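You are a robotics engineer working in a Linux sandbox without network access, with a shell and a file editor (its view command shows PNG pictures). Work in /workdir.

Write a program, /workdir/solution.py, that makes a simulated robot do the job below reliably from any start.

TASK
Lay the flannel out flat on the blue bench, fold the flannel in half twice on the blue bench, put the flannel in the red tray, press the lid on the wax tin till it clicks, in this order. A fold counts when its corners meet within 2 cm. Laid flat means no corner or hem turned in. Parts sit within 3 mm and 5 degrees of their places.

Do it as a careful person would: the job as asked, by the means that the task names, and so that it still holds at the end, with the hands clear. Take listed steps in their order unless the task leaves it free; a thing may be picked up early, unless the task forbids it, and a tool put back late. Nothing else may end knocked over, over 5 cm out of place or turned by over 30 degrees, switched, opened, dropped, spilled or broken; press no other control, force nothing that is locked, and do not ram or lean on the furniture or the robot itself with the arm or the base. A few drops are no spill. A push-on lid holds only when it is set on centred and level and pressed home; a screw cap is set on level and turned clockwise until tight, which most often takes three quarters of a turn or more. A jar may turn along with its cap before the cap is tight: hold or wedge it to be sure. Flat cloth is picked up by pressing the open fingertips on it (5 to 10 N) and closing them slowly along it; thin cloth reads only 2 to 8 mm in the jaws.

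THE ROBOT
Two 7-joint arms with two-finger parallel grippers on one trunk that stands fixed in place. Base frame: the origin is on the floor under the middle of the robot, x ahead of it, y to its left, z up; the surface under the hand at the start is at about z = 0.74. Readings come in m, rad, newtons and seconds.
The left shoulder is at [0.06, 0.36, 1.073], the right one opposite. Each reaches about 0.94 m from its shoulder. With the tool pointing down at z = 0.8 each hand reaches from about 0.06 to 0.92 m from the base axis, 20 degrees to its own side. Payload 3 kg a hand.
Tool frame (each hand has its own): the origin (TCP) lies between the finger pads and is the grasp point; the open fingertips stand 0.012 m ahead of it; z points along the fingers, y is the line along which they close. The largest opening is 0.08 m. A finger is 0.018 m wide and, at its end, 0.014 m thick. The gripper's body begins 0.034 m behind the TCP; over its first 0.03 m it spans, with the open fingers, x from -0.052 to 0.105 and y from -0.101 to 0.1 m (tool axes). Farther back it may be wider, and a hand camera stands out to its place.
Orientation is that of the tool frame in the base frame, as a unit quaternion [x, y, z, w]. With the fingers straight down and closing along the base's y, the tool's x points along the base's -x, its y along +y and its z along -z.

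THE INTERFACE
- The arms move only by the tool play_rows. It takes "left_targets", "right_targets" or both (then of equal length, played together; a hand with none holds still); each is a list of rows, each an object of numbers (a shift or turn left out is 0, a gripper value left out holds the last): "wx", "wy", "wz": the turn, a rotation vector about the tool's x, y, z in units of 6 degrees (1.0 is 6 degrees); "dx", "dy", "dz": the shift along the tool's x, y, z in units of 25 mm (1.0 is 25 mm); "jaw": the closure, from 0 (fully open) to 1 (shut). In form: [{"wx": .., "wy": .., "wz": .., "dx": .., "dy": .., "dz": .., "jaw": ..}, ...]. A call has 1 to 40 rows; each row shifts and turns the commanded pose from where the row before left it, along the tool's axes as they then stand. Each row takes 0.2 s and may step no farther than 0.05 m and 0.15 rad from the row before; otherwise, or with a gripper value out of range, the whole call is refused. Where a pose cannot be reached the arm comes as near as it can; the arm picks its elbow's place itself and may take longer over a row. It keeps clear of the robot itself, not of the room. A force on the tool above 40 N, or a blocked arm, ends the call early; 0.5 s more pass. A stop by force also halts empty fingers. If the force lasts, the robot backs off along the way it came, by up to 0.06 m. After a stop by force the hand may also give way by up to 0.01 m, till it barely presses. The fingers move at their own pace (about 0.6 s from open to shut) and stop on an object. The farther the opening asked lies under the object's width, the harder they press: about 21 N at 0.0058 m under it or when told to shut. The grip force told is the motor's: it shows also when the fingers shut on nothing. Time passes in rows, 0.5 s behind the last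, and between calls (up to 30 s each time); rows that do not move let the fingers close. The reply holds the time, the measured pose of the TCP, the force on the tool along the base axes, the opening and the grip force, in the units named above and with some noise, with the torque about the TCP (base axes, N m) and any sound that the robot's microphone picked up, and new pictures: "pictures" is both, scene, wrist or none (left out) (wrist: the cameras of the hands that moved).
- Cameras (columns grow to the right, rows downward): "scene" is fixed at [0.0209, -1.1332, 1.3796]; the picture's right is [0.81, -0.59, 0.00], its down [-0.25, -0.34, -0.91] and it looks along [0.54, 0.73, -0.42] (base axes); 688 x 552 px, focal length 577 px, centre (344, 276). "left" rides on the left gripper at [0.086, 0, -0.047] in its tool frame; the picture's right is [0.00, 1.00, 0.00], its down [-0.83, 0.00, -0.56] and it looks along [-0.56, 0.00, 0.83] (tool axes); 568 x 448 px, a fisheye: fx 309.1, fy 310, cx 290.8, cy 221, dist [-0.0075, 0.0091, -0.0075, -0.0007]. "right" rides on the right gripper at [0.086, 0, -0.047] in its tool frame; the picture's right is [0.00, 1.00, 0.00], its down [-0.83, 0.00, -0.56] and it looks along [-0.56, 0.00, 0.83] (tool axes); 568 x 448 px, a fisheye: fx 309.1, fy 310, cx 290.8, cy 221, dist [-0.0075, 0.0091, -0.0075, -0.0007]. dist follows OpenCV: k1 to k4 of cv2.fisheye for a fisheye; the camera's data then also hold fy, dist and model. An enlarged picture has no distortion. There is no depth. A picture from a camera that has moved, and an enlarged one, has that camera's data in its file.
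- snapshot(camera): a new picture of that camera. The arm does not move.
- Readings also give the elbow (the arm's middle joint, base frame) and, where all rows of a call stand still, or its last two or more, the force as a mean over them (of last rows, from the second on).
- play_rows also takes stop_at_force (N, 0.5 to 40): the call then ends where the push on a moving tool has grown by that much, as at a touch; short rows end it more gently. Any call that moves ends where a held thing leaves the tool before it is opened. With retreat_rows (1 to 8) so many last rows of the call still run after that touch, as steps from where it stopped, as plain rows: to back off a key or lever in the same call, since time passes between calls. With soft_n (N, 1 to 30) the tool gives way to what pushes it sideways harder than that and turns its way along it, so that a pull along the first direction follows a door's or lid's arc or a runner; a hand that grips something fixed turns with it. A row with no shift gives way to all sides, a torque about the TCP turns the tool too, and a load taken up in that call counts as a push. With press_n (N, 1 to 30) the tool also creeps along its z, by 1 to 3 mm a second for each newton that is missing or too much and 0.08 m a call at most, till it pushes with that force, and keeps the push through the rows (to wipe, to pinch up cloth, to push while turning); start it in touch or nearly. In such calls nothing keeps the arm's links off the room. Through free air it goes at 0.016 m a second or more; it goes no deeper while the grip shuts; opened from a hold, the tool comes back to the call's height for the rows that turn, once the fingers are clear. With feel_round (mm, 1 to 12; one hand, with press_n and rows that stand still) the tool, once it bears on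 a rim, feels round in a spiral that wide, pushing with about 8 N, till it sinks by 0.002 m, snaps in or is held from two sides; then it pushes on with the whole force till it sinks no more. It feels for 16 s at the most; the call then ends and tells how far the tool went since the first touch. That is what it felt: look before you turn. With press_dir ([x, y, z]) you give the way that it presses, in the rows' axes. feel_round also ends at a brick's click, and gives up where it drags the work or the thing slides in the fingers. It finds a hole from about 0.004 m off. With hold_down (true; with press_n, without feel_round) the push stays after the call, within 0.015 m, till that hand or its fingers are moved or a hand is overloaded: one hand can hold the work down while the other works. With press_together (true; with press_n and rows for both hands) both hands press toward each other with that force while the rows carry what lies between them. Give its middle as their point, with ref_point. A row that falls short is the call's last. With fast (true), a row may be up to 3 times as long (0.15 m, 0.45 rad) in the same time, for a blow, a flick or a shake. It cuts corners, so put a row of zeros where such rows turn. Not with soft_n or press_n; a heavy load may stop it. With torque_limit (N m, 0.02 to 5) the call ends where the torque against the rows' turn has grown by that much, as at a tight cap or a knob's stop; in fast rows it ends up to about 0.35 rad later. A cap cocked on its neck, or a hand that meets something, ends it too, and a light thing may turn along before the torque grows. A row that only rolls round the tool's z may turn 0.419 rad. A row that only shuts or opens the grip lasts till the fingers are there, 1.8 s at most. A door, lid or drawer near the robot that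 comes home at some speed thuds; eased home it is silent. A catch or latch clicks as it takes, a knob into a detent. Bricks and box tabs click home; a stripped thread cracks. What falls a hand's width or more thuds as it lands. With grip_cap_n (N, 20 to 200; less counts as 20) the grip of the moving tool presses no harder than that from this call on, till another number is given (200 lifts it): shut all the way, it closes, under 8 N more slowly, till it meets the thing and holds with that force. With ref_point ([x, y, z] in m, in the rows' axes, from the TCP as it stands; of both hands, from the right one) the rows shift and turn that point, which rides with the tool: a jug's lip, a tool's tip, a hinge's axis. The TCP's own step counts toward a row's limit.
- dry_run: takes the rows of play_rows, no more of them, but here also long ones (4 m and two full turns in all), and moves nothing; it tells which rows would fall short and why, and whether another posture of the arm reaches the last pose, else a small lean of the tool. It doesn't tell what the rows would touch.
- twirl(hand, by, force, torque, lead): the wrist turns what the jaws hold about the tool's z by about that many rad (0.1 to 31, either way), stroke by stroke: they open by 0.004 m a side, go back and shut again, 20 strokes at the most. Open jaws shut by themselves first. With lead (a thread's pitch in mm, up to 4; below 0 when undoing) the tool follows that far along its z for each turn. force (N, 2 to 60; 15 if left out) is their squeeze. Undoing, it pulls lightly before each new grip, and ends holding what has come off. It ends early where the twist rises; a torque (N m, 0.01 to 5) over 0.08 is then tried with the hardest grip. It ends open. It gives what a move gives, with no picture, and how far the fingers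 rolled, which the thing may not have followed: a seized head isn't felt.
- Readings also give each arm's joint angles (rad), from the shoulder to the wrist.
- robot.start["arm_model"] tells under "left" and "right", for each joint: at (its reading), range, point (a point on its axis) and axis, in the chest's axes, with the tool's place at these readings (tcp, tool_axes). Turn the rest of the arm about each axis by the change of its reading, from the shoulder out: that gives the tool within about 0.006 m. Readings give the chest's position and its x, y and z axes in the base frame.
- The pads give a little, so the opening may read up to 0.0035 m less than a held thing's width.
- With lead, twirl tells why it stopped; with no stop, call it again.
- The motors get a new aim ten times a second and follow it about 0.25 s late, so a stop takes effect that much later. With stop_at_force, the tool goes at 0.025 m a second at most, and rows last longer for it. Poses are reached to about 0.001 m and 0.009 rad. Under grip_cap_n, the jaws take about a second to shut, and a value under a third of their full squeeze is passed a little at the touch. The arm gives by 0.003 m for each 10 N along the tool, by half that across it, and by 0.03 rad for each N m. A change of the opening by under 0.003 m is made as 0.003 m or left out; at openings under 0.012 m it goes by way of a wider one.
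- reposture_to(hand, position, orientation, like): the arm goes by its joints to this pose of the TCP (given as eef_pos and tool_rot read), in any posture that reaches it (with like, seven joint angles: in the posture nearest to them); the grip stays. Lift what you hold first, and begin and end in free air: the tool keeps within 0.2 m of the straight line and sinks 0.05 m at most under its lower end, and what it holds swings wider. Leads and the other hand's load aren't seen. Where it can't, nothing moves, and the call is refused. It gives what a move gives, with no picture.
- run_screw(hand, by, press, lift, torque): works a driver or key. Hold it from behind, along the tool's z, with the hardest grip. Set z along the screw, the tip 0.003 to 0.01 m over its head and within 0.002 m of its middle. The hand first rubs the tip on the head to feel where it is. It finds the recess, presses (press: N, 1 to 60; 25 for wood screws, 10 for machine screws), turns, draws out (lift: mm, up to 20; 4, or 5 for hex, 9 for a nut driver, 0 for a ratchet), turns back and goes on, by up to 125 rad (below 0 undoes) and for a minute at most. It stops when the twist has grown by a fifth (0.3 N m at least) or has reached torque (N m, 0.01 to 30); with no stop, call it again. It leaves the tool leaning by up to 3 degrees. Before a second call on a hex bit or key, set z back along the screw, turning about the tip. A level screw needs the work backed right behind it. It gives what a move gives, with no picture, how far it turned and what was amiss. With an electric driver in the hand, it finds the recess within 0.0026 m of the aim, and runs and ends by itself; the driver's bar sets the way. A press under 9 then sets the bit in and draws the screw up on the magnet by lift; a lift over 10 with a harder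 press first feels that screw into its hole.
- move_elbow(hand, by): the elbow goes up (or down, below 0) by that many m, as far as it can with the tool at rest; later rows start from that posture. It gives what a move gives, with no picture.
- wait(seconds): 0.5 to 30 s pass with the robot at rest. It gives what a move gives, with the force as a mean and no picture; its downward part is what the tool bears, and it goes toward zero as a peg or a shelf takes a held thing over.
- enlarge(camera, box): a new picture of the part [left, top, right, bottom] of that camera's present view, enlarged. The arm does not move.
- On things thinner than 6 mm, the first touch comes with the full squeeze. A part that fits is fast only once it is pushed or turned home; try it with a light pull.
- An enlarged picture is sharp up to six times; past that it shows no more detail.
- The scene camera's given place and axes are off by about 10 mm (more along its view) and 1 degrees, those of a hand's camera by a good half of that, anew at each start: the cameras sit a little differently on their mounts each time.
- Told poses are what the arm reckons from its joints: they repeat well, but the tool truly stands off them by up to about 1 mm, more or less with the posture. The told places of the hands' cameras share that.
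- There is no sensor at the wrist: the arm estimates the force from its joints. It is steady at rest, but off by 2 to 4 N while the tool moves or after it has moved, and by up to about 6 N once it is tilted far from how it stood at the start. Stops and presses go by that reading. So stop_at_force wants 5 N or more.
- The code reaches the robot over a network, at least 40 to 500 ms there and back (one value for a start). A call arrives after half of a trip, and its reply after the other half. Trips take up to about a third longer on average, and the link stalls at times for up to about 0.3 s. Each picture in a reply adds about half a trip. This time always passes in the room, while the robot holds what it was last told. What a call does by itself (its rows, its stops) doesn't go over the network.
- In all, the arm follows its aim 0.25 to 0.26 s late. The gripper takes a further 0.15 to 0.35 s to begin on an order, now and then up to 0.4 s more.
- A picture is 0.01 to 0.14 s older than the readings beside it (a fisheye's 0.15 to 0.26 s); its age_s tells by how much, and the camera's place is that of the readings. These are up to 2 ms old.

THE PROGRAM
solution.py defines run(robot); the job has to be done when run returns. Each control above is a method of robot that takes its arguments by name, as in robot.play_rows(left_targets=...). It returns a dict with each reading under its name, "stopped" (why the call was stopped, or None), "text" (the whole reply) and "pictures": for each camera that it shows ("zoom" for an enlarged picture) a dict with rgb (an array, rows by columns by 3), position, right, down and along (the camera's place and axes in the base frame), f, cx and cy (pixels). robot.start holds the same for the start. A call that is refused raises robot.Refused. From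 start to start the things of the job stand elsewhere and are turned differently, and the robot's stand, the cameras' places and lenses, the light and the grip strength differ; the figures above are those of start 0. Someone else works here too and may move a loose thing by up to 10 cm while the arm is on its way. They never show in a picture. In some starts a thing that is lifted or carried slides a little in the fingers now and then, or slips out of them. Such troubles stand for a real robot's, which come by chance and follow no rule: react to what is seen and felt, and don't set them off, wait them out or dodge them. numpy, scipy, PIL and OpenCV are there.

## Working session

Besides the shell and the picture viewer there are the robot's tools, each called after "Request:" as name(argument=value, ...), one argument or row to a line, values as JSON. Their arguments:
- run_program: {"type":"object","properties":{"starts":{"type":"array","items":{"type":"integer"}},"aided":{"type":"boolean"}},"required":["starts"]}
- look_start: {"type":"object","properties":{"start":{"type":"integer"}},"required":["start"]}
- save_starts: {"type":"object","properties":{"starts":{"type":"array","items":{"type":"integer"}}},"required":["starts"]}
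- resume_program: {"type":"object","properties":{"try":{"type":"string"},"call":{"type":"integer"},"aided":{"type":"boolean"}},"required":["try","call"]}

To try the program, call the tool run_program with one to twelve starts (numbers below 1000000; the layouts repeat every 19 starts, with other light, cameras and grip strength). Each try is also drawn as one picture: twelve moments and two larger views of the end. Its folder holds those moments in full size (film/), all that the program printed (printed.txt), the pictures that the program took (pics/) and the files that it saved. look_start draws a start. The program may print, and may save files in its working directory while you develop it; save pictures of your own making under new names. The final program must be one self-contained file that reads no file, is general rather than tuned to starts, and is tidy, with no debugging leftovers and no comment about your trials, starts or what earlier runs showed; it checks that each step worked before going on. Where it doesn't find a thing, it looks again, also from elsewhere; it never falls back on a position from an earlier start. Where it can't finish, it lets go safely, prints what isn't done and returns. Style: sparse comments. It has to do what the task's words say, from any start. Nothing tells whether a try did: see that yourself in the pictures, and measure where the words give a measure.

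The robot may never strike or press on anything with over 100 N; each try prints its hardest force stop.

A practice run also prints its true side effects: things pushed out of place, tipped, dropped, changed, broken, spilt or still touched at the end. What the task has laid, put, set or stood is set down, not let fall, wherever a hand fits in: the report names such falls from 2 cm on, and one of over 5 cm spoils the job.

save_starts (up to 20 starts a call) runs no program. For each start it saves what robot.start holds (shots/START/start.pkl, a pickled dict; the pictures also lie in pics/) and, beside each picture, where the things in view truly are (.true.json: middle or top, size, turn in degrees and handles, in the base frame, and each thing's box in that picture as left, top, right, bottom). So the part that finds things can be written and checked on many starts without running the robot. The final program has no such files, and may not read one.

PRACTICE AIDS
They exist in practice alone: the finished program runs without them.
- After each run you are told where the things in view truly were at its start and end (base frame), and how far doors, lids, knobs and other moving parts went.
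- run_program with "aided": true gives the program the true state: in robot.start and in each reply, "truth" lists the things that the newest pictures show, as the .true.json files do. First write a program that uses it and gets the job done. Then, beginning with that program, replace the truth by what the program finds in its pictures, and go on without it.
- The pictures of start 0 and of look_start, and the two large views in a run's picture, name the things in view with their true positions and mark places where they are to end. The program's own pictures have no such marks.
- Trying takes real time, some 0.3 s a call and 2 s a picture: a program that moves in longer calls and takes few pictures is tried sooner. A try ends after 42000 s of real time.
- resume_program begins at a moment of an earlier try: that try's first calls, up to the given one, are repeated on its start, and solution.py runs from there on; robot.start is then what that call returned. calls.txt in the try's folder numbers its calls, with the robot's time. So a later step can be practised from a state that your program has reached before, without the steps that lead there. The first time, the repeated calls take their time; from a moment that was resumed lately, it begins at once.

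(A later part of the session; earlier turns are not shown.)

View /workdir/tmp/m.png

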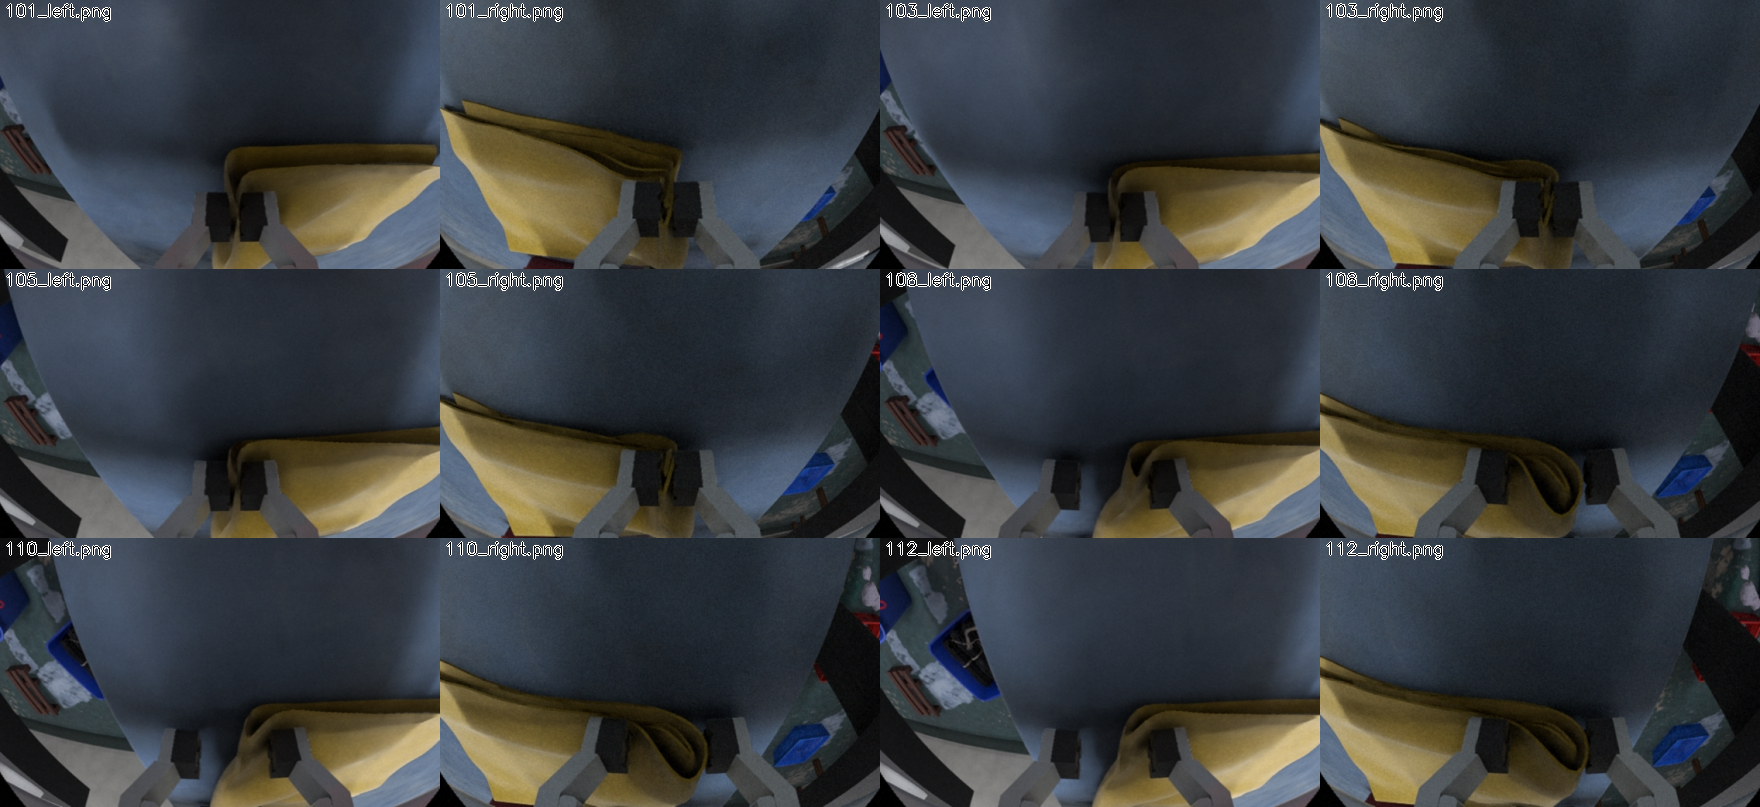

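```bash
cd /workdir; wc -l src/* dev/*; cat src/a_core.py
```

```text
   322 src/a_core.py
   164 src/b_vis.py
   224 src/c_find.py
   219 src/d_plan.py
   508 src/e_job.py
   143 src/f_lid.py
    22 dev/ag.py
    15 dev/at.py
     2 dev/build.sh
     2 dev/cal.py
     6 dev/cal.sh
    10 dev/cl.py
    84 dev/col.py
    65 dev/cor.py
    12 dev/dm.py
     5 dev/ds.py
    19 dev/e1.py
    15 dev/e2.py
    33 dev/e3.py
    15 dev/e4.py
    36 dev/e5.py
    56 dev/ex.py
    15 dev/fa.py
    18 dev/fake.py
    84 dev/fakebot.py
    24 dev/fb.py
     2 dev/fk.sh
    20 dev/fp.py
    31 dev/hold.py
    14 dev/hs.py
    38 dev/l1.py
    21 dev/lay.py
     2 dev/lg.sh
   107 dev/lib0.py
     0 dev/log.txt
    12 dev/m1.py
    12 dev/m2.py
    18 dev/p1.py
    23 dev/p2.py
     6 dev/pp.py
    23 dev/q1.py
    18 dev/r1.py
    38 dev/r2.py
    14 dev/sh.py
     6 dev/show.py
    15 dev/t1.py
    24 dev/t2.py
    26 dev/t3.py
    14 dev/t4.py
    22 dev/t5.py
    15 dev/t6.py
    10 dev/t7.py
     5 dev/t8.py
    16 dev/t9.py
     9 dev/tl.py
     1 dev/tr.py
    18 dev/tv.py
    11 dev/v1.py
    71 dev/vis.py
     6 dev/which.py
    35 dev/x1.py
    17 dev/x2.py
    19 dev/x3.py
    23 dev/x4.py
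    28 dev/x5.py
    22 dev/x6.py
    40 dev/x7.py
    68 dev/xl.py
    17 dev/zc.py
  3055 total
"""Spread a flannel, fold it twice, put it in the tray and press the lid on the wax tin."""
from contextlib import suppress
from itertools import product

import cv2
import numpy as np
from scipy.ndimage import gaussian_filter1d, maximum_filter1d
from scipy.optimize import least_squares
from scipy.spatial.transform import Rotation
import time, pickle  # DBG
LOG = open('log.txt', 'a')  # DBG
def log(*a): print(*a, file=LOG, flush=True)  # DBG
np.set_printoptions(precision=4, suppress=True, linewidth=200, legacy='1.25')  # DBG

HANDS = ('left', 'right')
SIDE = {'left': 1, 'right': -1}
SHOULDER = {'left': np.array([0.06, 0.36, 1.073]), 'right': np.array([0.06, -0.36, 1.073])}

BENCH, BENCH_DEPTH = 0.74, 0.675
TOUCH = BENCH + 0.014
CLOTH = 0.33
PINCH, GATHER = 0.045, 0.021
TRAY_RIM, TRAY_FLOOR, TRAY_SIZE = 0.03, 0.004, 0.245
TIN_HEIGHT, TIN_RADIUS = 0.027, 0.026
LID_HEIGHT, LID_RADIUS, LID_RING = 0.012, 0.028, 0.019


class GiveUp(Exception):
    pass


class Mishap(Exception):
    """A step went wrong; the robot has to let go and look again."""


# ---------------------------------------------------------------- geometry

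def norm(v):
    return np.linalg.norm(v, axis=-1)


def unit(v):
    v = np.asarray(v, float)
    return v / (norm(v)[..., None] + 1e-12)


def cross(a, b):
    return a[..., 0] * b[..., 1] - a[..., 1] * b[..., 0]


def heading(degrees):
    a = np.radians(degrees)
    return np.stack([np.cos(a), np.sin(a)], -1)


def bearing(v):
    return np.degrees(np.arctan2(v[..., 1], v[..., 0]))


def wrap(angle, period=360.0):
    return (angle + period / 2) % period - period / 2


def fit_line(points):
    """Middle, direction (from first to last) and scatter of points."""
    middle = points.mean(0)
    _, s, vt = np.linalg.svd(points - middle, full_matrices=False)
    return middle, vt[0] * np.sign(vt[0] @ (points[-1] - points[0])), s[1] / np.sqrt(len(points))


def meet(a, b):
    return a[0] + a[1] * cross(b[0] - a[0], b[1]) / (cross(a[1], b[1]) + 1e-9)


def to_segment(p, a, b):
    t = np.clip(((p - a) * (b - a)).sum(-1) / (((b - a) ** 2).sum(-1) + 1e-12), 0, 1)
    return norm(p - a - t[..., None] * (b - a))


# ---------------------------------------------------------------- arms

def pose(xy, z, yaw, lean=0.0):
    """Fingers down, or leaning ahead; at yaw 0 they close along y with the camera on the robot's side."""
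    return np.array([xy[0], xy[1], z, yaw, lean], float)


def attitude(p):
    return Rotation.from_euler('YZY', [-p[4], p[3], 180], degrees=True)


def spare_reach(hand, xy, z, lean=0.0):
    """How much farther the wrist could go from the shoulder, or toward it."""
    pointing = np.array([np.sin(np.radians(lean)), 0, -np.cos(np.radians(lean))])
    v = np.concatenate([xy, np.full(xy.shape[:-1] + (1,), z)], -1) - 0.207 * pointing - SHOULDER[hand]
    along = v @ pointing
    stretch = np.hypot(norm(v - along[..., None] * pointing) - 0.088, along)
    return np.minimum(0.715 - stretch, stretch - 0.195)


def easy_yaw(hand, xy):
    """The yaw in the middle of the wrist's range."""
    return bearing(xy - SHOULDER[hand][:2]) - 45 * SIDE[hand]


def yaw_ok(hand, p):
    return abs(p[3] - easy_yaw(hand, p[:2])) <= 145


def leaning(hand, p):
    """The pose, leaning as far as the arm needs to reach it; less is allowed near the bench."""
    leans = np.outer(np.arange(0, np.interp(p[2], [TOUCH + 0.01, TOUCH + 0.13], [1, 41]), 2), [1, -1]).ravel()
    return np.r_[p[:4], max(leans, key=lambda lean: min(spare_reach(hand, p[:2], p[2], lean), 0.015))]


def body_gap(a, b):
    """The gap between two grippers' bodies and cameras, seen from above."""
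    def boxes(p):
        x, y = -heading(p[3]), heading(p[3] + 90)
        return [p[:2] + np.array([u * x + v * y for u in us for v in (-w, w)])
                for us, w in (((-0.052, 0.04), 0.102), ((0.0, 0.11), 0.04))]
    axes = heading(np.array([a[3], a[3] + 90, b[3], b[3] + 90])).T
    return min(np.maximum((p @ axes).min(0) - (q @ axes).max(0), (q @ axes).min(0) - (p @ axes).max(0)).max()
               for p in boxes(a) for q in boxes(b))


def arm_gap(left, right):
    """The least distance from one hand to the other arm, seen from above; below 0 where the arms cross."""
    def beside(hand, shoulder, other):
        behind = ((other - hand) * unit(other - shoulder)).sum(-1)
        return to_segment(hand, shoulder, other) - 0.012 * np.clip(behind / 0.04, 0, 1)

    sl, sr = (SHOULDER[h][:2] for h in HANDS)
    gap = np.minimum(beside(left, sr, right), beside(right, sl, left))
    return np.where((cross(right - sr, left - sr) > 0) | (cross(left - sl, right - sl) < 0), gap, -gap)


class Pair:
    """Two hands as one frame: middle, turn (0: the left hand lies along +y), span and each hand's yaw in it."""

    def __init__(self, middle, turn, span, yaws):
        self.middle, self.turn, self.span, self.yaws = np.array(middle[:2], float), turn, span, np.array(yaws, float)

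    @classmethod
    def of(cls, left, right):
        turn = wrap(bearing(left[:2] - right[:2]) - 90)
        return cls((left[:2] + right[:2]) / 2, turn, norm(left[:2] - right[:2]), [left[3] - turn, right[3] - turn])

    def but(self, **changes):
        return Pair(**{**vars(self), **changes})

    def slack(self):
        """How much cloth the two pinches draw from between the hands."""
        return GATHER * np.abs(np.cos(np.radians(self.yaws))).sum()

    def gap(self):
        return body_gap(*self.at(0).values())

    def like(self, other):
        return all(norm(a[:2] - b[:2]) < 0.02 and abs(a[3] - b[3]) < 20 for a, b in zip(self.at(0).values(), other.at(0).values()))

    def toward(self, other, share):
        return Pair(**{k: v + (vars(other)[k] - v) * share for k, v in vars(self).items()})

    def at(self, z):
        return {h: pose(self.middle + SIDE[h] * self.span / 2 * heading(self.turn + 90), z, self.turn + yaw)
                for h, yaw in zip(HANDS, self.yaws)}

    def clear(self):
        left, right = self.at(0).values()
        return self.gap() > 0.01 and arm_gap(left[:2], right[:2]) > 0.128 and yaw_ok('left', left) and yaw_ok('right', right)

    def sweep(self, other, z, other_z):
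        """Poses on the way to another pair."""
        turns = np.abs(other.turn - self.turn + np.r_[0, other.yaws - self.yaws])
        shifts = [norm(a[:3] - b[:3]) for a, b in zip(self.at(z).values(), other.at(other_z).values())]
        n = int(max(turns.max() / 8, max(shifts) / 0.043)) + 1
        return [self.toward(other, k / n).at(z + (other_z - z) * k / n) for k in range(1, n + 1)]


class Arms:
    def __init__(self, robot):
        self.robot = robot
        self.state = dict(robot.start)
        self.clicked = False
        self.count = 0  # DBG

    def call(self, name, **arguments):
        t = time.time()  # DBG
        try:
            reply = getattr(self.robot, name)(**arguments)
        except self.robot.Refused as refusal:
            log('REFUSED', name, refusal)  # DBG
            raise Mishap(f'a move was refused ({refusal})') from None
        self.state.update(reply)
        self.clicked |= any(sound in reply['text'] for sound in ('heard: snap', 'heard: click'))
        self.count += 1  # DBG
        s = self.state  # DBG
        log(f"#{self.count} {name} t={s['t']} real={time.time() - t:.1f} stop={str(reply.get('stopped'))[:150]}", *[f"{h[0]}:{self.pose(h)} F{s[h + '_contact_force']} w{s[h + '_grip_width']} g{s[h + '_gripper_force']}" for h in HANDS], *[np.round(s[h + '_joint angles'], 1) for h in HANDS if reply['pictures'] or name == 'reposture_to'])  # DBG
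        [log('    TRUE', o['own_corners'], o['lies_open'], o['top_z']) for o in reply.get('truth') or [] if o['name'] == 'flannel' and reply['pictures']]  # DBG
        [log('    TEXT', l[:300]) for l in reply['text'].splitlines() if any(w in l for w in ('sound', 'click', 'thud', 'heard', 'felt', 'short', 'slid'))]  # DBG
        self.truth = {**getattr(self, 'truth', {}), **{o['name']: o for o in reply.get('truth') or []}}  # DBG
        return reply

    def place(self, hand):
        return np.array(self.state[hand + '_eef_pos'], float)

    def rotation(self, hand):
        return Rotation.from_quat(self.state[hand + '_tool_rot'])

    def width(self, hand):
        return self.state[hand + '_grip_width']

    def force(self, hand):
        return np.array(self.state[hand + '_contact_force'], float)

    def pose(self, hand):
        pointing = self.rotation(hand).apply([0, 0, 1])
        lean = np.degrees(np.arctan2(pointing[0], -pointing[2]))
        closing = (Rotation.from_euler('y', lean, degrees=True) * self.rotation(hand)).apply([0, 1, 0])
        easy = easy_yaw(hand, self.place(hand)[:2])
        return np.r_[self.place(hand), wrap(bearing(closing) - 90 - easy) + easy, lean]

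    def pair(self):
        return Pair.of(*map(self.pose, HANDS))

    def height(self):
        return np.mean([self.place(h)[2] for h in HANDS])

    def rows(self, path, step=0.047, twist=8.3):
        """Rows for each hand along a list of {hand: pose}."""
        last = {h: self.pose(h) for h in path[0]}
        at = {h: (self.place(h), self.rotation(h)) for h in last}
        rows = {h: [] for h in last}
        for goal in path:
            n = max(max(norm(goal[h][:3] - last[h][:3]) / step, norm(goal[h][3:] - last[h][3:]) / twist) for h in last)
            n = max(1, int(np.ceil(n)))
            for h in last:
                for k in range(1, n + 1):
                    p = last[h] + (goal[h] - last[h]) * k / n
                    back = at[h][1].inv()
                    shift = back.apply(p[:3] - at[h][0]) / 0.025
                    turn = (back * attitude(p)).as_rotvec(degrees=True) / 6
                    turn *= min(1, 1.03 * twist / 6 / (norm(turn) + 1e-9))
                    rows[h].append(dict(zip(('dx', 'dy', 'dz', 'wx', 'wy', 'wz'), map(float, (*shift, *turn)))))
                    at[h] = (p[:3], at[h][1] * Rotation.from_rotvec(turn * 6, degrees=True))
            last = goal
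        return rows

    def play(self, rows, pictures=None, **options):
        n = len(next(iter(rows.values())))
        for first in range(0, n, 40):
            if pictures and first + 40 >= n:
                options['pictures'] = pictures
            reply = self.call('play_rows', **{h + '_targets': r[first:first + 40] for h, r in rows.items()}, **options)
            if reply['stopped']:
                break
        return reply

    def move(self, *path, step=0.047, opening=None, rest=0, **options):
        """Goes along a list of {hand: pose}; the reply counts as stopped where the hands fell short."""
        rows = self.rows([{h: leaning(h, p) for h, p in goal.items()} for goal in path], step)
        for r in rows.values():
            r += [dict(dx=0.0) for _ in range(rest)]
            if opening is not None:
                r[0]['jaw'] = closure(opening)
        reply = self.play(rows, **options)
        if not reply['stopped'] and max(norm(self.place(h) - p[:3]) for h, p in path[-1].items()) > 0.015:
            reply = {**reply, 'stopped': 'an arm fell short'}
        return reply

    def can(self, *path):
        """Whether the arms would get along a path."""
        path = path[::-(len(path) // 36 + 1)][::-1]
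        rows = self.rows([{h: leaning(h, p) for h, p in goal.items()} for goal in path], 1.0, 170)
        reply = self.robot.dry_run(**{h + '_targets': r for h, r in rows.items()})
        self.count += 1  # DBG
        log(f'#{self.count} dry', len(path), reply['text'][:230].replace('\n', ' | '))  # DBG
        return 'fall short' not in reply['text']

    def elbows_out(self):
        """Turns the shoulders outward, which keeps the forearms apart; the hands stay where they are."""
        for hand in HANDS:
            angles = np.array(self.state[hand + '_joint angles'], float)
            turn = -SIDE[hand] * np.radians(bearing(self.place(hand) - SHOULDER[hand])) - 0.8 - angles[0]
            if abs(turn) > 0.3:
                with suppress(Mishap):
                    self.call('reposture_to', hand=hand, like=(angles + [turn, 0, -turn, 0, 0, 0, 0]).tolist(),
                              position=self.place(hand).tolist(), orientation=self.rotation(hand).as_quat().tolist())

    def part(self):
        """Moves the hands away from each other, one at a time, the one that reaches farther first."""
        for hand in sorted(HANDS, key=lambda h: -norm(self.place(h) - SHOULDER[h])):
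            outward = heading(bearing(self.place(hand) - SHOULDER[hand]) + 100 * SIDE[hand])
            self.move({hand: self.pose(hand) + np.r_[0.04 * outward, 0.03, 0, 0]})

    def stay(self, hands, rows, **options):
        return self.play({h: [dict(dx=0.0)] * rows for h in hands}, **options)

    def jaws(self, hands, opening, **options):
        return self.play({h: [dict(jaw=closure(opening))] for h in hands}, **options)

    def jaws_beside(self, hands, opening, side, step=0.005):
        """Opens or shuts the jaws while the finger on one side stays where it is."""
        n = int(max(abs(opening - self.width(h)) for h in hands) / step) + 1
        rows = {}
        for h in hands:
            shift = np.sign(self.rotation(h).apply([0, 1, 0])[:2] @ side) * (self.width(h) - max(opening, 0.004)) / 2
            openings = np.r_[np.linspace(self.width(h), opening, n + 1)[1:], opening]
            rows[h] = [dict(jaw=closure(o), dy=float(shift / n / 0.025 * (k > 0))) for k, o in enumerate(openings)]
        return self.play(rows, grip_cap_n=200)

    def slide(self, places, force):
        """Slides pressed fingertips to new places."""
        shifts = {h: np.r_[p[:2] - self.place(h)[:2], 0] for h, p in places.items()}
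        n = int(max(map(norm, shifts.values())) / 0.005)
        if n:
            steps = {h: self.rotation(h).inv().apply(shift) / 0.025 / n for h, shift in shifts.items()}
            self.play({h: [dict(dx=float(d[0]), dy=float(d[1]))] * n for h, d in steps.items()}, press_n=force)


def closure(opening):
    return float(np.clip(1 - opening / 0.08, 0, 1))
```

```bash
cd /workdir; cat src/e_job.py
```

```text
# ---------------------------------------------------------------- looking round

LOOK = 1.08
HOVER = 0.84


class Cell:
    """The robot at its bench: moves the empty hands about and keeps track of what stands where."""

    def __init__(self, robot):
        self.arms = Arms(robot)
        self.mounts = dict.fromkeys(HANDS)
        self.bench = None
        self.spot = np.array([0.55, -0.11])

    def views(self, reply):
        return [View(reply['pictures'][h], h, self.mounts[h]) for h in HANDS if h in reply['pictures']]

    def route(self, pair, z):
        """The empty hands' way to a pair, by way of a wider span where they would meet."""
        now, height = self.arms.pair(), self.arms.height()
        path, safe = [], max(height, HOVER)
        if min(self.arms.place(h)[2] for h in HANDS) < HOVER - 0.01:
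            path.append(now.at(safe))
        direct = now.sweep(pair, safe, z)
        if min(body_gap(*poses.values()) for poses in direct) > min(0.02, pair.gap() - 0.001):
            return path + direct
        first, second = (p.but(span=max(p.span, 0.27)) for p in (now, pair))
        return path + now.sweep(first, safe, safe) + first.sweep(second, safe, z) + second.sweep(pair, z, z)

    def look(self, pair, z=LOOK, opening=PINCH):
        for tries_left in (2, 1, 0):
            reply = self.arms.move(*self.route(pair, z), rest=1, opening=opening, pictures='wrist')
            if not (reply['stopped'] and tries_left):
                break
            self.arms.part()
        return self.views(reply if reply['pictures'] else self.arms.stay(HANDS, 1, pictures='wrist'))

    def begin(self):
        views = self.views(self.arms.state)
        views += self.look(Pair([0.40, -0.1], 0, 0.56, [0, 0]), 1.12)
        views += self.look(Pair(self.spot, 0, 0.3, [-90, 90]))
        self.mounts = calibrate(views)
        self.bench = Bench(near_edge(views[2:], BENCH)[0] + 0.008)
        self.bench.update(views[2:])
        self.find_things()
        log('BENCH', self.bench.edge, self.bench.tray, self.bench.tin, self.bench.lid)  # DBG
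        pickle.dump((self.mounts, BENCH, self.bench.edge, self.bench.tray, self.bench.tin, self.bench.lid), open('cal.pkl', 'wb'))  # DBG

    def find_things(self):
        bench = self.bench
        for x, y in ((0.40, -0.1), (0.55, -0.15), (0.45, 0.0), (0.5, -0.25)):
            if all(thing is not None for thing in (bench.tray, bench.tin, bench.lid)):
                return
            bench.update(self.look(Pair([x, y], 0, 0.6, [0, 0]), 1.14))
        if bench.tray is None:
            raise GiveUp('the tray is not to be seen')

    def survey(self, thickness=0.002):
        """The flannel as it lies, seen whole from above."""
        for shift in ((0, 0), (0, 0), (0, 0.15), (0, -0.3), (-0.12, 0.15), (0.2, 0)):
            self.spot = np.clip(self.spot + shift, [0.4, -0.3], [0.62, 0.25])
            views = self.look(Pair(self.spot, 0, 0.3, [-90, 90]))
            self.bench.update(views)
            if self.bench.tray is None:
                self.find_things()
            cloth = Cloth(views, BENCH + thickness)
            if cloth.area > 0.003:
                self.spot = cloth.middle
                if cloth.whole:
                    self.arms.elbows_out()
                    return cloth
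        raise GiveUp('the flannel is not to be seen whole')


# ---------------------------------------------------------------- the flannel

LOOSE, FLAT, HALF, QUARTER, STOWED = range(-1, 4)
RIM, HEM, WHOLE_HEM = range(3)


class Flannel:
    def __init__(self, cell):
        self.cell, self.arms, self.bench = cell, cell.arms, cell.bench
        self.stage = LOOSE
        self.last_hold = self.last_line = self.crease = None
        self.may_repeat = self.stuck = self.wiped = self.pinched = False
        self.doubled = self.crumpled = 0
        self.missed = []
        # It takes a harder press to pinch up both layers of the folded flannel.
        self.fold_force = {FLAT: 8, HALF: 18}

    # Handling

    def press(self, hands, force):
        """Presses the fingertips down till they sink no farther."""
        arms = self.arms
        for _ in range(6):
            before = {h: arms.place(h)[2] for h in hands}
            arms.stay(hands, 3, press_n=force)
            if all(z - arms.place(h)[2] < 0.0006 and arms.force(h)[2] > 0.4 * force for h, z in before.items()):
                break

    def touch_down(self, poses, force):
        self.arms.move(poses, step=0.005, stop_at_force=9)
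        self.press(poses, force)

    def reach_down(self, pair, hands, force):
        """From above a pair's place, sets the fingertips on the cloth."""
        reply = self.arms.move(*({h: pair.at(TOUCH + z)[h] for h in hands} for z in (0.04, 0.02, 0.012)))
        if not reply['stopped']:
            self.touch_down({h: pair.at(TOUCH)[h] for h in hands}, force)
        if reply['stopped'] or max(self.arms.place(h)[2] for h in hands) > TOUCH + 0.018:
            self.missed += [pair.at(0)[h][:2] for h in hands]
            raise Mishap('something is in the way of the fingers')

    def hover(self, pair, cloth, opening=PINCH):
        if not cloth.still_there(self.cell.look(pair, HOVER, opening), 0.015 if self.stage == LOOSE else 0.007):
            raise Mishap('the flannel has moved')

    def narrowed(self, pair):
        """The pair drawn in by as much as its pinches will take up."""
        return pair.but(span=pair.span - min(pair.slack(), max(pair.gap() - 0.014, 0)))

    def approach(self, pair):
        return self.cell.route(pair, HOVER) + [pair.at(TOUCH), self.narrowed(pair).at(TOUCH)]

    def pinch(self, pair, cloth, hands=HANDS, force=7):
        """Presses the open fingertips on the cloth and closes them along it."""
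        arms, spots = self.arms, pair.at(0)
        self.hover(pair, cloth)
        self.reach_down(pair, hands, force)
        self.pinched = True
        if len(hands) == 2:
            pair = self.narrowed(pair)
            arms.slide(pair.at(0), force)
        for _ in range(3):
            if min(arms.force(h)[2] for h in hands) < force / 2:
                self.press(hands, force)
            steps = int(max(map(arms.width, hands)) / 0.007)
            rows = {h: [dict(jaw=closure(o * (o > 0.016))) for o in np.linspace(arms.width(h), 0, steps + 2)[1:]] for h in hands}
            if not arms.play(rows, grip_cap_n=20)['stopped']:
                break
        arms.move({h: pair.at(TOUCH + 0.025)[h] for h in hands})
        empty = [h for h in hands if h not in self.holding()]
        if empty:
            self.missed += [spots[h][:2] for h in empty]
            raise Mishap('a pinch has missed')
        return pair

    def holding(self):
        return [h for h in HANDS if 0.0012 < self.arms.width(h) < 0.03]

    def carry(self, *path, **options):
        reply = self.arms.move(*path, **options)
        if not set(path[0]) <= set(self.holding()):
            raise Mishap('a hand has lost the flannel')
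        if reply['stopped'] and 'stop_at_force' not in options:
            raise Mishap(reply['stopped'])
        return reply

    def tighten(self, pair, z):
        """Widens the span till the cloth is taut; returns the pair at which it just is."""
        self.carry(pair.but(span=0.45).at(z), step=0.005, stop_at_force=6)
        left, right = (self.arms.force(h)[:2] @ heading(pair.turn + 90) for h in HANDS)
        pull = max(right - left, 0) / 2
        log('TAUT', self.arms.pair().span, pull, 'was', pair.span)  # DBG
        return pair.but(span=max(self.arms.pair().span - 0.003 - min(pull / 700, 0.02), pair.span - 0.004))

    def track(self, end, way, profile):
        """(pair, z) on the way to a pair's place; the profile lists (distance to go, height)."""
        return [(end.but(middle=end.middle - way * heading(end.turn) * d), TOUCH + z) for d, z in profile]

    def path(self, pair, z, track):
        return pair.sweep(track[0][0], z, track[0][1]) + [p.at(z) for p, z in track[1:]]

    def lay(self, track, step):
        """Drags the hanging cloth down along a track."""
        self.carry(*self.path(self.arms.pair(), self.arms.height(), track[:1]), rest=3)
        self.stage > LOOSE and self.arms.stay(HANDS, 1, pictures='wrist')  # DBG
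        self.carry(*(p.at(z) for p, z in track[1:]), step=step)
        self.stage > LOOSE and self.arms.stay(HANDS, 1, pictures='wrist')  # DBG

    def leave_crease(self, ahead):
        """Opens the leading fingers alone and tips the crease over with the others, which evens the layers out."""
        arms = self.arms
        arms.jaws_beside(HANDS, 0.03, -ahead)
        start = {h: arms.pose(h) for h in HANDS}
        arms.move(*({h: p + np.r_[d * ahead, z, 0, 0] for h, p in start.items()} for d, z in ((0.012, 0), (0.022, -0.008))),
                  step=0.006, stop_at_force=12)
        arms.move({h: arms.pose(h) + [0, 0, 0.06, 0, 0] for h in HANDS})
        self.crease = ahead

    def smooth_out(self, pair):
        """Lets go with the fingertips pressed down and slides them on, which draws the pinched ridges flat."""
        self.arms.jaws(HANDS, 0.013)
        self.touch_down(self.arms.pair().at(TOUCH), 7)
        self.arms.jaws(HANDS, PINCH + 0.01)
        self.arms.slide(pair.at(0), 7)

    def set_down(self):
        """Lays what the hands still hold on a free part of the bench."""
        arms, held = self.arms, self.holding()
        now = arms.pair()

        def poses(pair, z):
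            return {h: pair.at(z if h in held else max(z, HOVER))[h] for h in HANDS}

        if held and min(arms.place(h)[2] for h in held) < TOUCH + 0.06:
            arms.move({h: np.r_[arms.place(h)[:2], TOUCH + 0.012, arms.pose(h)[3], 0] for h in held}, stop_at_force=12)
        elif held:
            span = min(now.span, 0.28) if len(held) == 2 else 0.28
            sites = self.bench.sites(now.but(span=span), (0.33, 0.3), [0], [1], [(0.15, 0.1), (0.15, -0.1)])
            if not sites:
                raise GiveUp('no room within reach on the bench')
            end = sites[0][0]
            self.cell.spot = end.middle - [0.13, 0]
            end = end.but(middle=end.middle - [0.03, np.mean([SIDE[h] for h in held]) * span / 2])
            top, low, last = self.track(end, 1, [(0.23, 0.45), (0.02, 0.04), (0, 0.018)])
            arms.move(now.at(top[1]), *now.sweep(top[0], top[1], top[1]), rest=2)
            arms.move(poses(*low), poses(*last), step=0.035)
            self.last_hold = self.last_line = None
        if min(map(arms.width, HANDS)) < PINCH - 0.005:
            arms.jaws(HANDS, PINCH)

    # Spreading

    def fresh(self, spot):
        return all(norm(spot - miss) > 0.018 for miss in self.missed[-6:])

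    def holds(self, cloth):
        """Holds as (kind, whether it was held last, grasp, other grasp), the best first."""
        found = [(merit - 1, RIM, a, b) for merit, a, b in rim_holds(cloth)]
        if cloth.area > 0.25 * CLOTH ** 2:
            found += [(merit, HEM, a, b) for merit, a, b in hem_holds(cloth)]
            found += [(merit, WHOLE_HEM, a, b) for merit, a, b in whole_hem_holds(cloth)]
        ranked = []
        for merit, kind, a, b in found:
            # The edge that was held last may be a fold; hems run from the point that hung lowest.
            away = 0.2
            if self.last_line is not None:
                first, second = self.last_line
                away = max(abs(cross(grasp[0] - first, unit(second - first))) for grasp in (a, b))
            again = away < 0.06
            repeat = self.may_repeat and kind == WHOLE_HEM and cloth.area > 0.88 * CLOTH ** 2
            if self.fresh(a[0]) and self.fresh(b[0]) and (repeat or not again):
                ranked.append((merit - 0.25 * again + 0.4 * away * (kind != WHOLE_HEM), kind, again, a, b))
        return [hold[1:] for hold in sorted(ranked, key=lambda hold: -hold[0])]

    def choose_hold(self, cloth):
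        """The best pair to pinch with that the arms can take, its kind and whether it was held last."""
        tried = []
        for kind, again, a, b in self.holds(cloth):
            pair = self.bench.fitting(cloth, a, b)
            if pair is None or len(tried) > 12 or any(pair.like(other) for other in tried):
                continue
            if self.arms.can(*self.approach(pair), self.narrowed(pair).at(TOUCH + 0.22)):
                log('HOLD', ('rim', 'hem', 'whole')[kind], 'again' * bool(again), a, b, pair.turn, pair.span, pair.yaws)  # DBG
                return pair, kind, again
            tried.append(pair)
        return None, None, False

    def shake_out(self, cloth):
        """Lifts the flannel with one hand, so that it falls open, and lays it down anew."""
        sharp = [t.point for t in sorted(cloth.tips, key=lambda t: t.angle)][:1] or [cloth.middle]
        grasps = [grasp for _, grasp in rim_grasps(cloth) if self.fresh(grasp[0])]
        for spot, closing in sorted(grasps, key=lambda grasp: norm(grasp[0] - sharp[0])):
            for hand in sorted(HANDS, key=lambda h: -spare_reach(h, spot, TOUCH)):
                yaws = [wrap(bearing(closing) - 90 + 70 * SIDE[h], 180) - 70 * SIDE[h] if h == hand else -90 * SIDE[h] for h in HANDS]
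                pair = Pair(spot - [0, SIDE[hand] * 0.14], 0, 0.28, yaws)
                if spare_reach(hand, spot, TOUCH) > 0 and self.bench.fingers_fit(pair.at(0)[hand]) and pair.clear():
                    self.draw(cloth, pair)  # DBG
                    log('HOLD shake', hand)  # DBG
                    self.pinch(pair, cloth, [hand])
                    self.arms.move(pair.at(TOUCH + 0.2))
                    self.stuck = False
                    return self.set_down()
        raise GiveUp('the flannel is out of reach')

    def wipe(self, cloth, corner):
        """Holds the flannel down with one hand and wipes a corner outward with the other, if the arms can."""
        arms, out = self.arms, unit(corner - cloth.middle)
        wiper, holder = HANDS if out[1] > 0 else HANDS[::-1]
        first, last = (Pair.of(*(pose(corner - out * (back if h == wiper else 0.26), 0, 0) for h in HANDS)).but(yaws=[-90, 90])
                       for back in (0.07, -0.005))
        if not (self.bench.in_reach(last.at(TOUCH)) and self.bench.grid.read(self.bench.room, corner) > 0.025
                and arms.can(*self.cell.route(first, HOVER), first.at(TOUCH), last.at(TOUCH))):
            return False
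        self.draw(cloth, first)  # DBG
        log('HOLD wipe', corner)  # DBG
        self.wiped = True
        self.hover(first, cloth, 0.0)
        self.reach_down(first, HANDS, 7)
        arms.stay([holder], 4, press_n=16, hold_down=True)
        arms.slide({wiper: last.at(0)[wiper]}, 7)
        arms.move({wiper: last.at(TOUCH + 0.03)[wiper]})
        return True

    def spreading_track(self, end, way, over_edge):
        """Draws the hanging cloth over the bench's edge, or else lets it touch down with the longest run-up."""
        across = abs(np.sin(np.radians(end.yaws))).min()
        last = 0.02 + (GATHER + 0.01) * across
        landing = [(last + 0.02 - 0.028 * across, 0.035), (last, 0.008)]
        to_edge = (end.middle[0] - self.bench.edge + abs(heading(end.turn)[1]) * end.span / 2) / heading(end.turn)[0]
        if over_edge:
            gap = to_edge + 0.05
            return self.track(end, way, [(gap, 0.37), (gap, 0.25), (gap, 0.14), (gap - 0.05, 0.12), (gap - 0.15, 0.075)] + landing)
        for run_up in np.arange(0.48 if way < 0 else min(0.44, to_edge + 0.01), 0.2, -0.01):
            track = self.track(end, way, [(run_up, 0.325), (0.3 * run_up + 0.7 * last, 0.125)] + landing)
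            if self.bench.in_reach(track[0][0].at(track[0][1])):
                break
        return track

    def spread(self, cloth):
        """Lifts the flannel with both hands, pulls it taut and lays it out behind them."""
        pair, kind, again = (None, None, False) if self.stuck else self.choose_hold(cloth)
        if pair is None:
            return self.shake_out(cloth)
        self.draw(cloth, pair)  # DBG
        # A hem is laid down with the same face up, or it would be turned over.
        way = 1 if kind == RIM else -int(np.sign((cloth.middle - pair.middle) @ heading(pair.turn)))
        over_edge = way > 0 and (kind != RIM or cloth.area > 0.62 * CLOTH ** 2)
        pair = self.pinch(pair, cloth)
        high = TOUCH + 0.37
        lifted = pair.but(middle=(pair.middle + cloth.middle) / 2)
        level = pair.but(middle=[0.55, -0.1], turn=0)
        self.carry(pair.at(TOUCH + 0.06), lifted.at(TOUCH + 0.22), *lifted.sweep(level, TOUCH + 0.3, high))
        level = self.tighten(level, high)
        lead = BESIDE + GATHER * abs(np.sin(np.radians(pair.yaws))).min()
        trailing = [(CLOTH - lead - BESIDE, s * 0.13) for s in (1, -1)]
        for end, _ in (site for span in np.arange(level.span, 0.12, -0.04) for site in self.bench.sites(
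                level.but(span=span), (CLOTH, CLOTH), [0, 4, -4, 8, -8, 13, -13, 19, -19], [way], trailing, lead, 0.12)):
            track = self.spreading_track(end, way, over_edge)
            if self.arms.can(*self.path(level, high, track)):
                break
        else:
            raise Mishap('no room to spread the flannel')
        log('LAY way', way, 'edge' * bool(over_edge), end.middle, end.turn, 'from', track[0][0].middle)  # DBG
        self.lay(track, 0.03)
        if kind == RIM:
            self.arms.jaws(HANDS, PINCH)
        else:
            self.smooth_out(end.but(span=end.span + end.slack() + 0.006))
        self.cell.spot = end.middle - way * heading(end.turn) * 0.15
        self.last_hold, self.last_line = kind, [self.arms.place(h)[:2] for h in HANDS]
        self.may_repeat = kind == WHOLE_HEM and not again
        self.missed, self.wiped = [], False

    # Folding

    def plan_fold(self, cloth, corners):
        """The pair on the piece's middle line and the track along which it is laid down."""
        middles = (corners + np.roll(corners, -1, 0)) / 2
        half = CLOTH / 2
        if self.stage == FLAT:
            lines, width = [middles[::2], middles[1::2]], CLOTH
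            turns, ways = [70, 78, 62, 86, -70, -78, -62], [1, -1]
            then = [(half - 2 * BESIDE, 0), (0, 0)]
            run_up = 0.225
        else:
            lines, width = [middles[::2]], half
            turns, ways = [0, -10, 10, -20, 20, -30, 30], [-1]
            then = [(0.03, s * (half / 2 - BESIDE)) for s in (1, -1)]
            run_up = 0.24
        # The hems touch down while the hands move nearly level; a steeper way would tuck them under.
        profile = [(run_up - d, z) for d, z in ((-0.03, 0.175), (0, 0.148), (0.04, 0.138), (0.08, 0.122), (0.12, 0.092), (0.16, 0.05))]
        profile += [(0.03, 0.02), (0, 0.013)]
        for a, b in sorted(lines, key=lambda line: abs(line[0, 0] - line[1, 0])):
            inward, across = unit(b - a) * BESIDE, heading(bearing(b - a) + 90)
            pair = self.bench.fitting(cloth, (a + inward, across), (b - inward, across))
            for end, way in self.bench.sites(pair, (half, width), turns, ways, then, 0.02, run_up - 0.15, 0.03) if pair else ():
                track = self.track(end, way, profile)
                path = self.approach(pair) + [pair.at(TOUCH + 0.21)] + self.path(pair, TOUCH + 0.21, track)
                if self.bench.in_reach(track[0][0].at(track[0][1])) and self.arms.can(*path):
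                    return pair, track
        return None, None

    def fold(self, cloth, corners):
        """Lifts the piece by its middle line, so that both halves hang together, and lays it down."""
        pair, track = self.plan_fold(cloth, corners)
        if pair is None:
            self.stage = LOOSE
            return self.spread(cloth)
        self.draw(cloth, pair)  # DBG
        log('HOLD fold', self.stage, pair.middle, pair.turn, 'to', track[-1][0].middle, track[-1][0].turn)  # DBG
        self.pinch(pair, cloth, HANDS, self.fold_force[self.stage])
        reply = self.carry(pair.at(TOUCH + 0.05), rest=1, pictures='wrist')
        if any(flannel_at(view, pair.at(0)[view.hand][:2]) for view in self.cell.views(reply)):
            self.fold_force[self.stage] = min(self.fold_force[self.stage] + 4, 26)
            raise Mishap('the lower layer has stayed behind')
        self.carry(pair.at(TOUCH + 0.21), step=0.035)
        self.lay(track, 0.02)
        start, end = track[0][0], track[-1][0]
        self.leave_crease(unit(end.middle - start.middle))
        self.cell.spot = end.middle - self.crease * CLOTH / 4
        self.last_hold, self.last_line = None, [p[:2] for p in end.at(0).values()]

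    def take_crease(self, cloth, corners):
        """Holds the packet down with one finger of the left hand and sweeps its last crease up with the other."""
        sides = np.roll(corners, -1, 0) - corners
        k = np.argmax(heading(bearing(sides) - 90) @ self.crease)
        inward = heading(bearing(sides[k]) + 90)
        spot = corners[k] + sides[k] / 2 + 0.007 * inward
        pair = Pair(spot - [0, 0.17], 0, 0.34, [wrap(bearing(inward) + 20, 180) - 110, 90])
        if not self.bench.fingers_fit(pair.at(0)['left']):
            self.stage, self.stuck = LOOSE, True
            raise Mishap('no room for the fingers')
        self.draw(cloth, pair)  # DBG
        log('HOLD stow', spot, bearing(inward))  # DBG
        self.hover(pair, cloth, 0.05)
        self.reach_down(pair, ['left'], 6)
        self.arms.jaws_beside(['left'], 0, inward, 0.004)
        self.arms.jaws(['left'], 0, grip_cap_n=20)
        start = self.arms.pose('left')
        lift = [(0.003, 0.03), (0.03, 0.09), (0.08, 0.14), (0.1, 0.19)]
        self.carry(*({'left': pose(start[:2] + d * inward, TOUCH + z, start[3])} for d, z in lift), step=0.03)
        return start[3] - bearing(inward)

    def stow(self, cloth, corners):
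        """Draws the folded flannel over the tray's rim, which keeps its layers taut, and lays it in the middle."""
        arms, bench = self.arms, self.bench
        bench.tray = None
        self.cell.find_things()
        turned = self.take_crease(cloth, corners)
        tray, turn = bench.tray
        ahead, yaw = heading(turn + 90), turn + wrap(turned, 360) - 90
        end = tray + 0.06 * ahead
        rim = np.outer(np.linspace(-1, 1, 9), CLOTH / 4 * heading(turn))
        run_up = next((d for d in np.arange(0.27, 0.38, 0.01) if bench.grid.read(bench.room, end - (d + 0.03) * ahead + rim).min() < 0.01), 0.38)

        def track(*profile):
            return ({'left': pose(end - d * ahead, TOUCH + z, yaw)} for d, z in profile)

        arms.move({'right': pose([0.45, -0.45], 0.95, 45)})
        self.carry(*track((run_up + 0.015, 0.19)), rest=2)
        reply = self.carry(*track((run_up, 0.15), (0.5 * run_up + 0.11, 0.09), (0.22, 0.055)), step=0.025, rest=1, pictures='wrist')
        self.crease = ahead
        bench.update_tray(self.cell.views(reply))
        if bench.tray is None:
            raise Mishap('the tray has moved')
        self.carry(*track((0.15, 0.055), (0.08, 0.04), (0.02, 0.022), (0, 0.015)), step=0.018)
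        arms.jaws_beside(['left'], 0.024, -ahead)
        arms.move({'left': arms.pose('left') + np.r_[0.008 * ahead, 0.06, 0, 0]})
        self.cell.spot = tray

    def assess(self, cloth):
        """How far the flannel has come, and its corners."""
        in_tray = self.bench.to_tray(cloth.line).max() < -0.003
        for stage in sorted({FLAT, max(self.stage, FLAT), self.stage + 1}, reverse=True):
            corners = folded(cloth, min(stage, QUARTER))
            if corners is not None and in_tray == (stage == STOWED) and corners[:, 0].min() > self.bench.edge - 0.003:
                return stage, corners
        return LOOSE, None

    def step(self, cloth, corners):
        if self.stage == QUARTER:
            self.stow(cloth, corners)
        elif self.stage > LOOSE:
            self.fold(cloth, corners)
        else:
            corner = None if self.wiped else turned_corner(cloth)
            if corner is None or not self.wipe(cloth, corner):
                self.spread(cloth)

    def take_stock(self, cloth):
        """Sets the stage, and notes when the layers cling together so that they have to be shaken apart."""
        self.stage, corners = self.assess(cloth)
        small = self.stage == LOOSE and cloth.area < 0.56 * CLOTH ** 2
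        self.doubled = (self.doubled + (self.last_hold in (HEM, WHOLE_HEM))) * small
        self.crumpled = (self.crumpled + 1) * small
        if self.doubled > 2 or self.crumpled > 7:
            self.stuck, self.doubled, self.crumpled = True, 0, 0
        self.last_hold, self.pinched = None, False
        return corners

    def do(self):
        for _ in range(MOST):
            cloth = self.cell.survey(0.002 * max(1, self.stage + 2))
            corners = self.take_stock(cloth)
            log('STAGE', self.stage, 'call', self.arms.count, 'area %.2f' % (cloth.area / CLOTH ** 2))  # DBG
            if self.stage == STOWED:
                self.draw(cloth)  # DBG
                return
            try:
                self.step(cloth, corners)
            except Mishap as mishap:
                log('MISHAP', mishap)  # DBG
                # The outline does not show whether a failed pinch has shifted the upper layer.
                if self.stage == HALF and self.pinched:
                    self.stage = LOOSE
                self.set_down()
        cloth = self.cell.survey(); self.draw(cloth); folded(cloth, 0)  # DBG
        raise GiveUp('the flannel would not come right')

    def draw(self, cloth, pair=None):  # DBG
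        self.drawn = getattr(self, 'drawn', 0) + 1  # DBG
        g = Grid([0.25, -0.48 + 0.17 * (self.stage == STOWED)], [0.9, 0.25 + 0.17 * (self.stage == STOWED)], 0.0013)  # DBG
        v = cloth.views[0]  # DBG
        im = g.warp(v, cloth.z, v.rgb)[0][..., ::-1].copy()  # DBG
        at = lambda p: tuple(int(round(a)) for a in g.cell(p))  # DBG
        [cv2.circle(im, at(p), 0, (0, 0, 0)) for p in cloth.line[::4]]  # DBG
        [cv2.putText(im, '%d' % t.angle, at(t.point), 0, 0.45, (0, 255, 0) if t.square else (255, 255, 255)) for t in cloth.tips]  # DBG
        [cv2.line(im, *map(at, fingertips(p)), (0, 0, 255) if h == 'right' else (255, 0, 0), 2) for h, p in (pair.at(0).items() if pair else [])]  # DBG
        [cv2.drawMarker(im, at(np.array(p)), (255, 0, 255), cv2.MARKER_CROSS, 7) for p in self.arms.truth.get('flannel', {}).get('own_corners', [])]  # DBG
        cv2.imwrite('d%02d_%03d.png' % (self.drawn, self.arms.count), im)  # DBG
        log('STATE', self.drawn, 'call', self.arms.count, 'area %.2f' % (cloth.area / CLOTH ** 2), [(round(t.angle), round(t.blunt * 1e3, 1), round(t.wavy * 1e3, 2), t.square and (cloth.hem(t, -1), cloth.hem(t, 1))) for t in cloth.tips])  # DBG
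```

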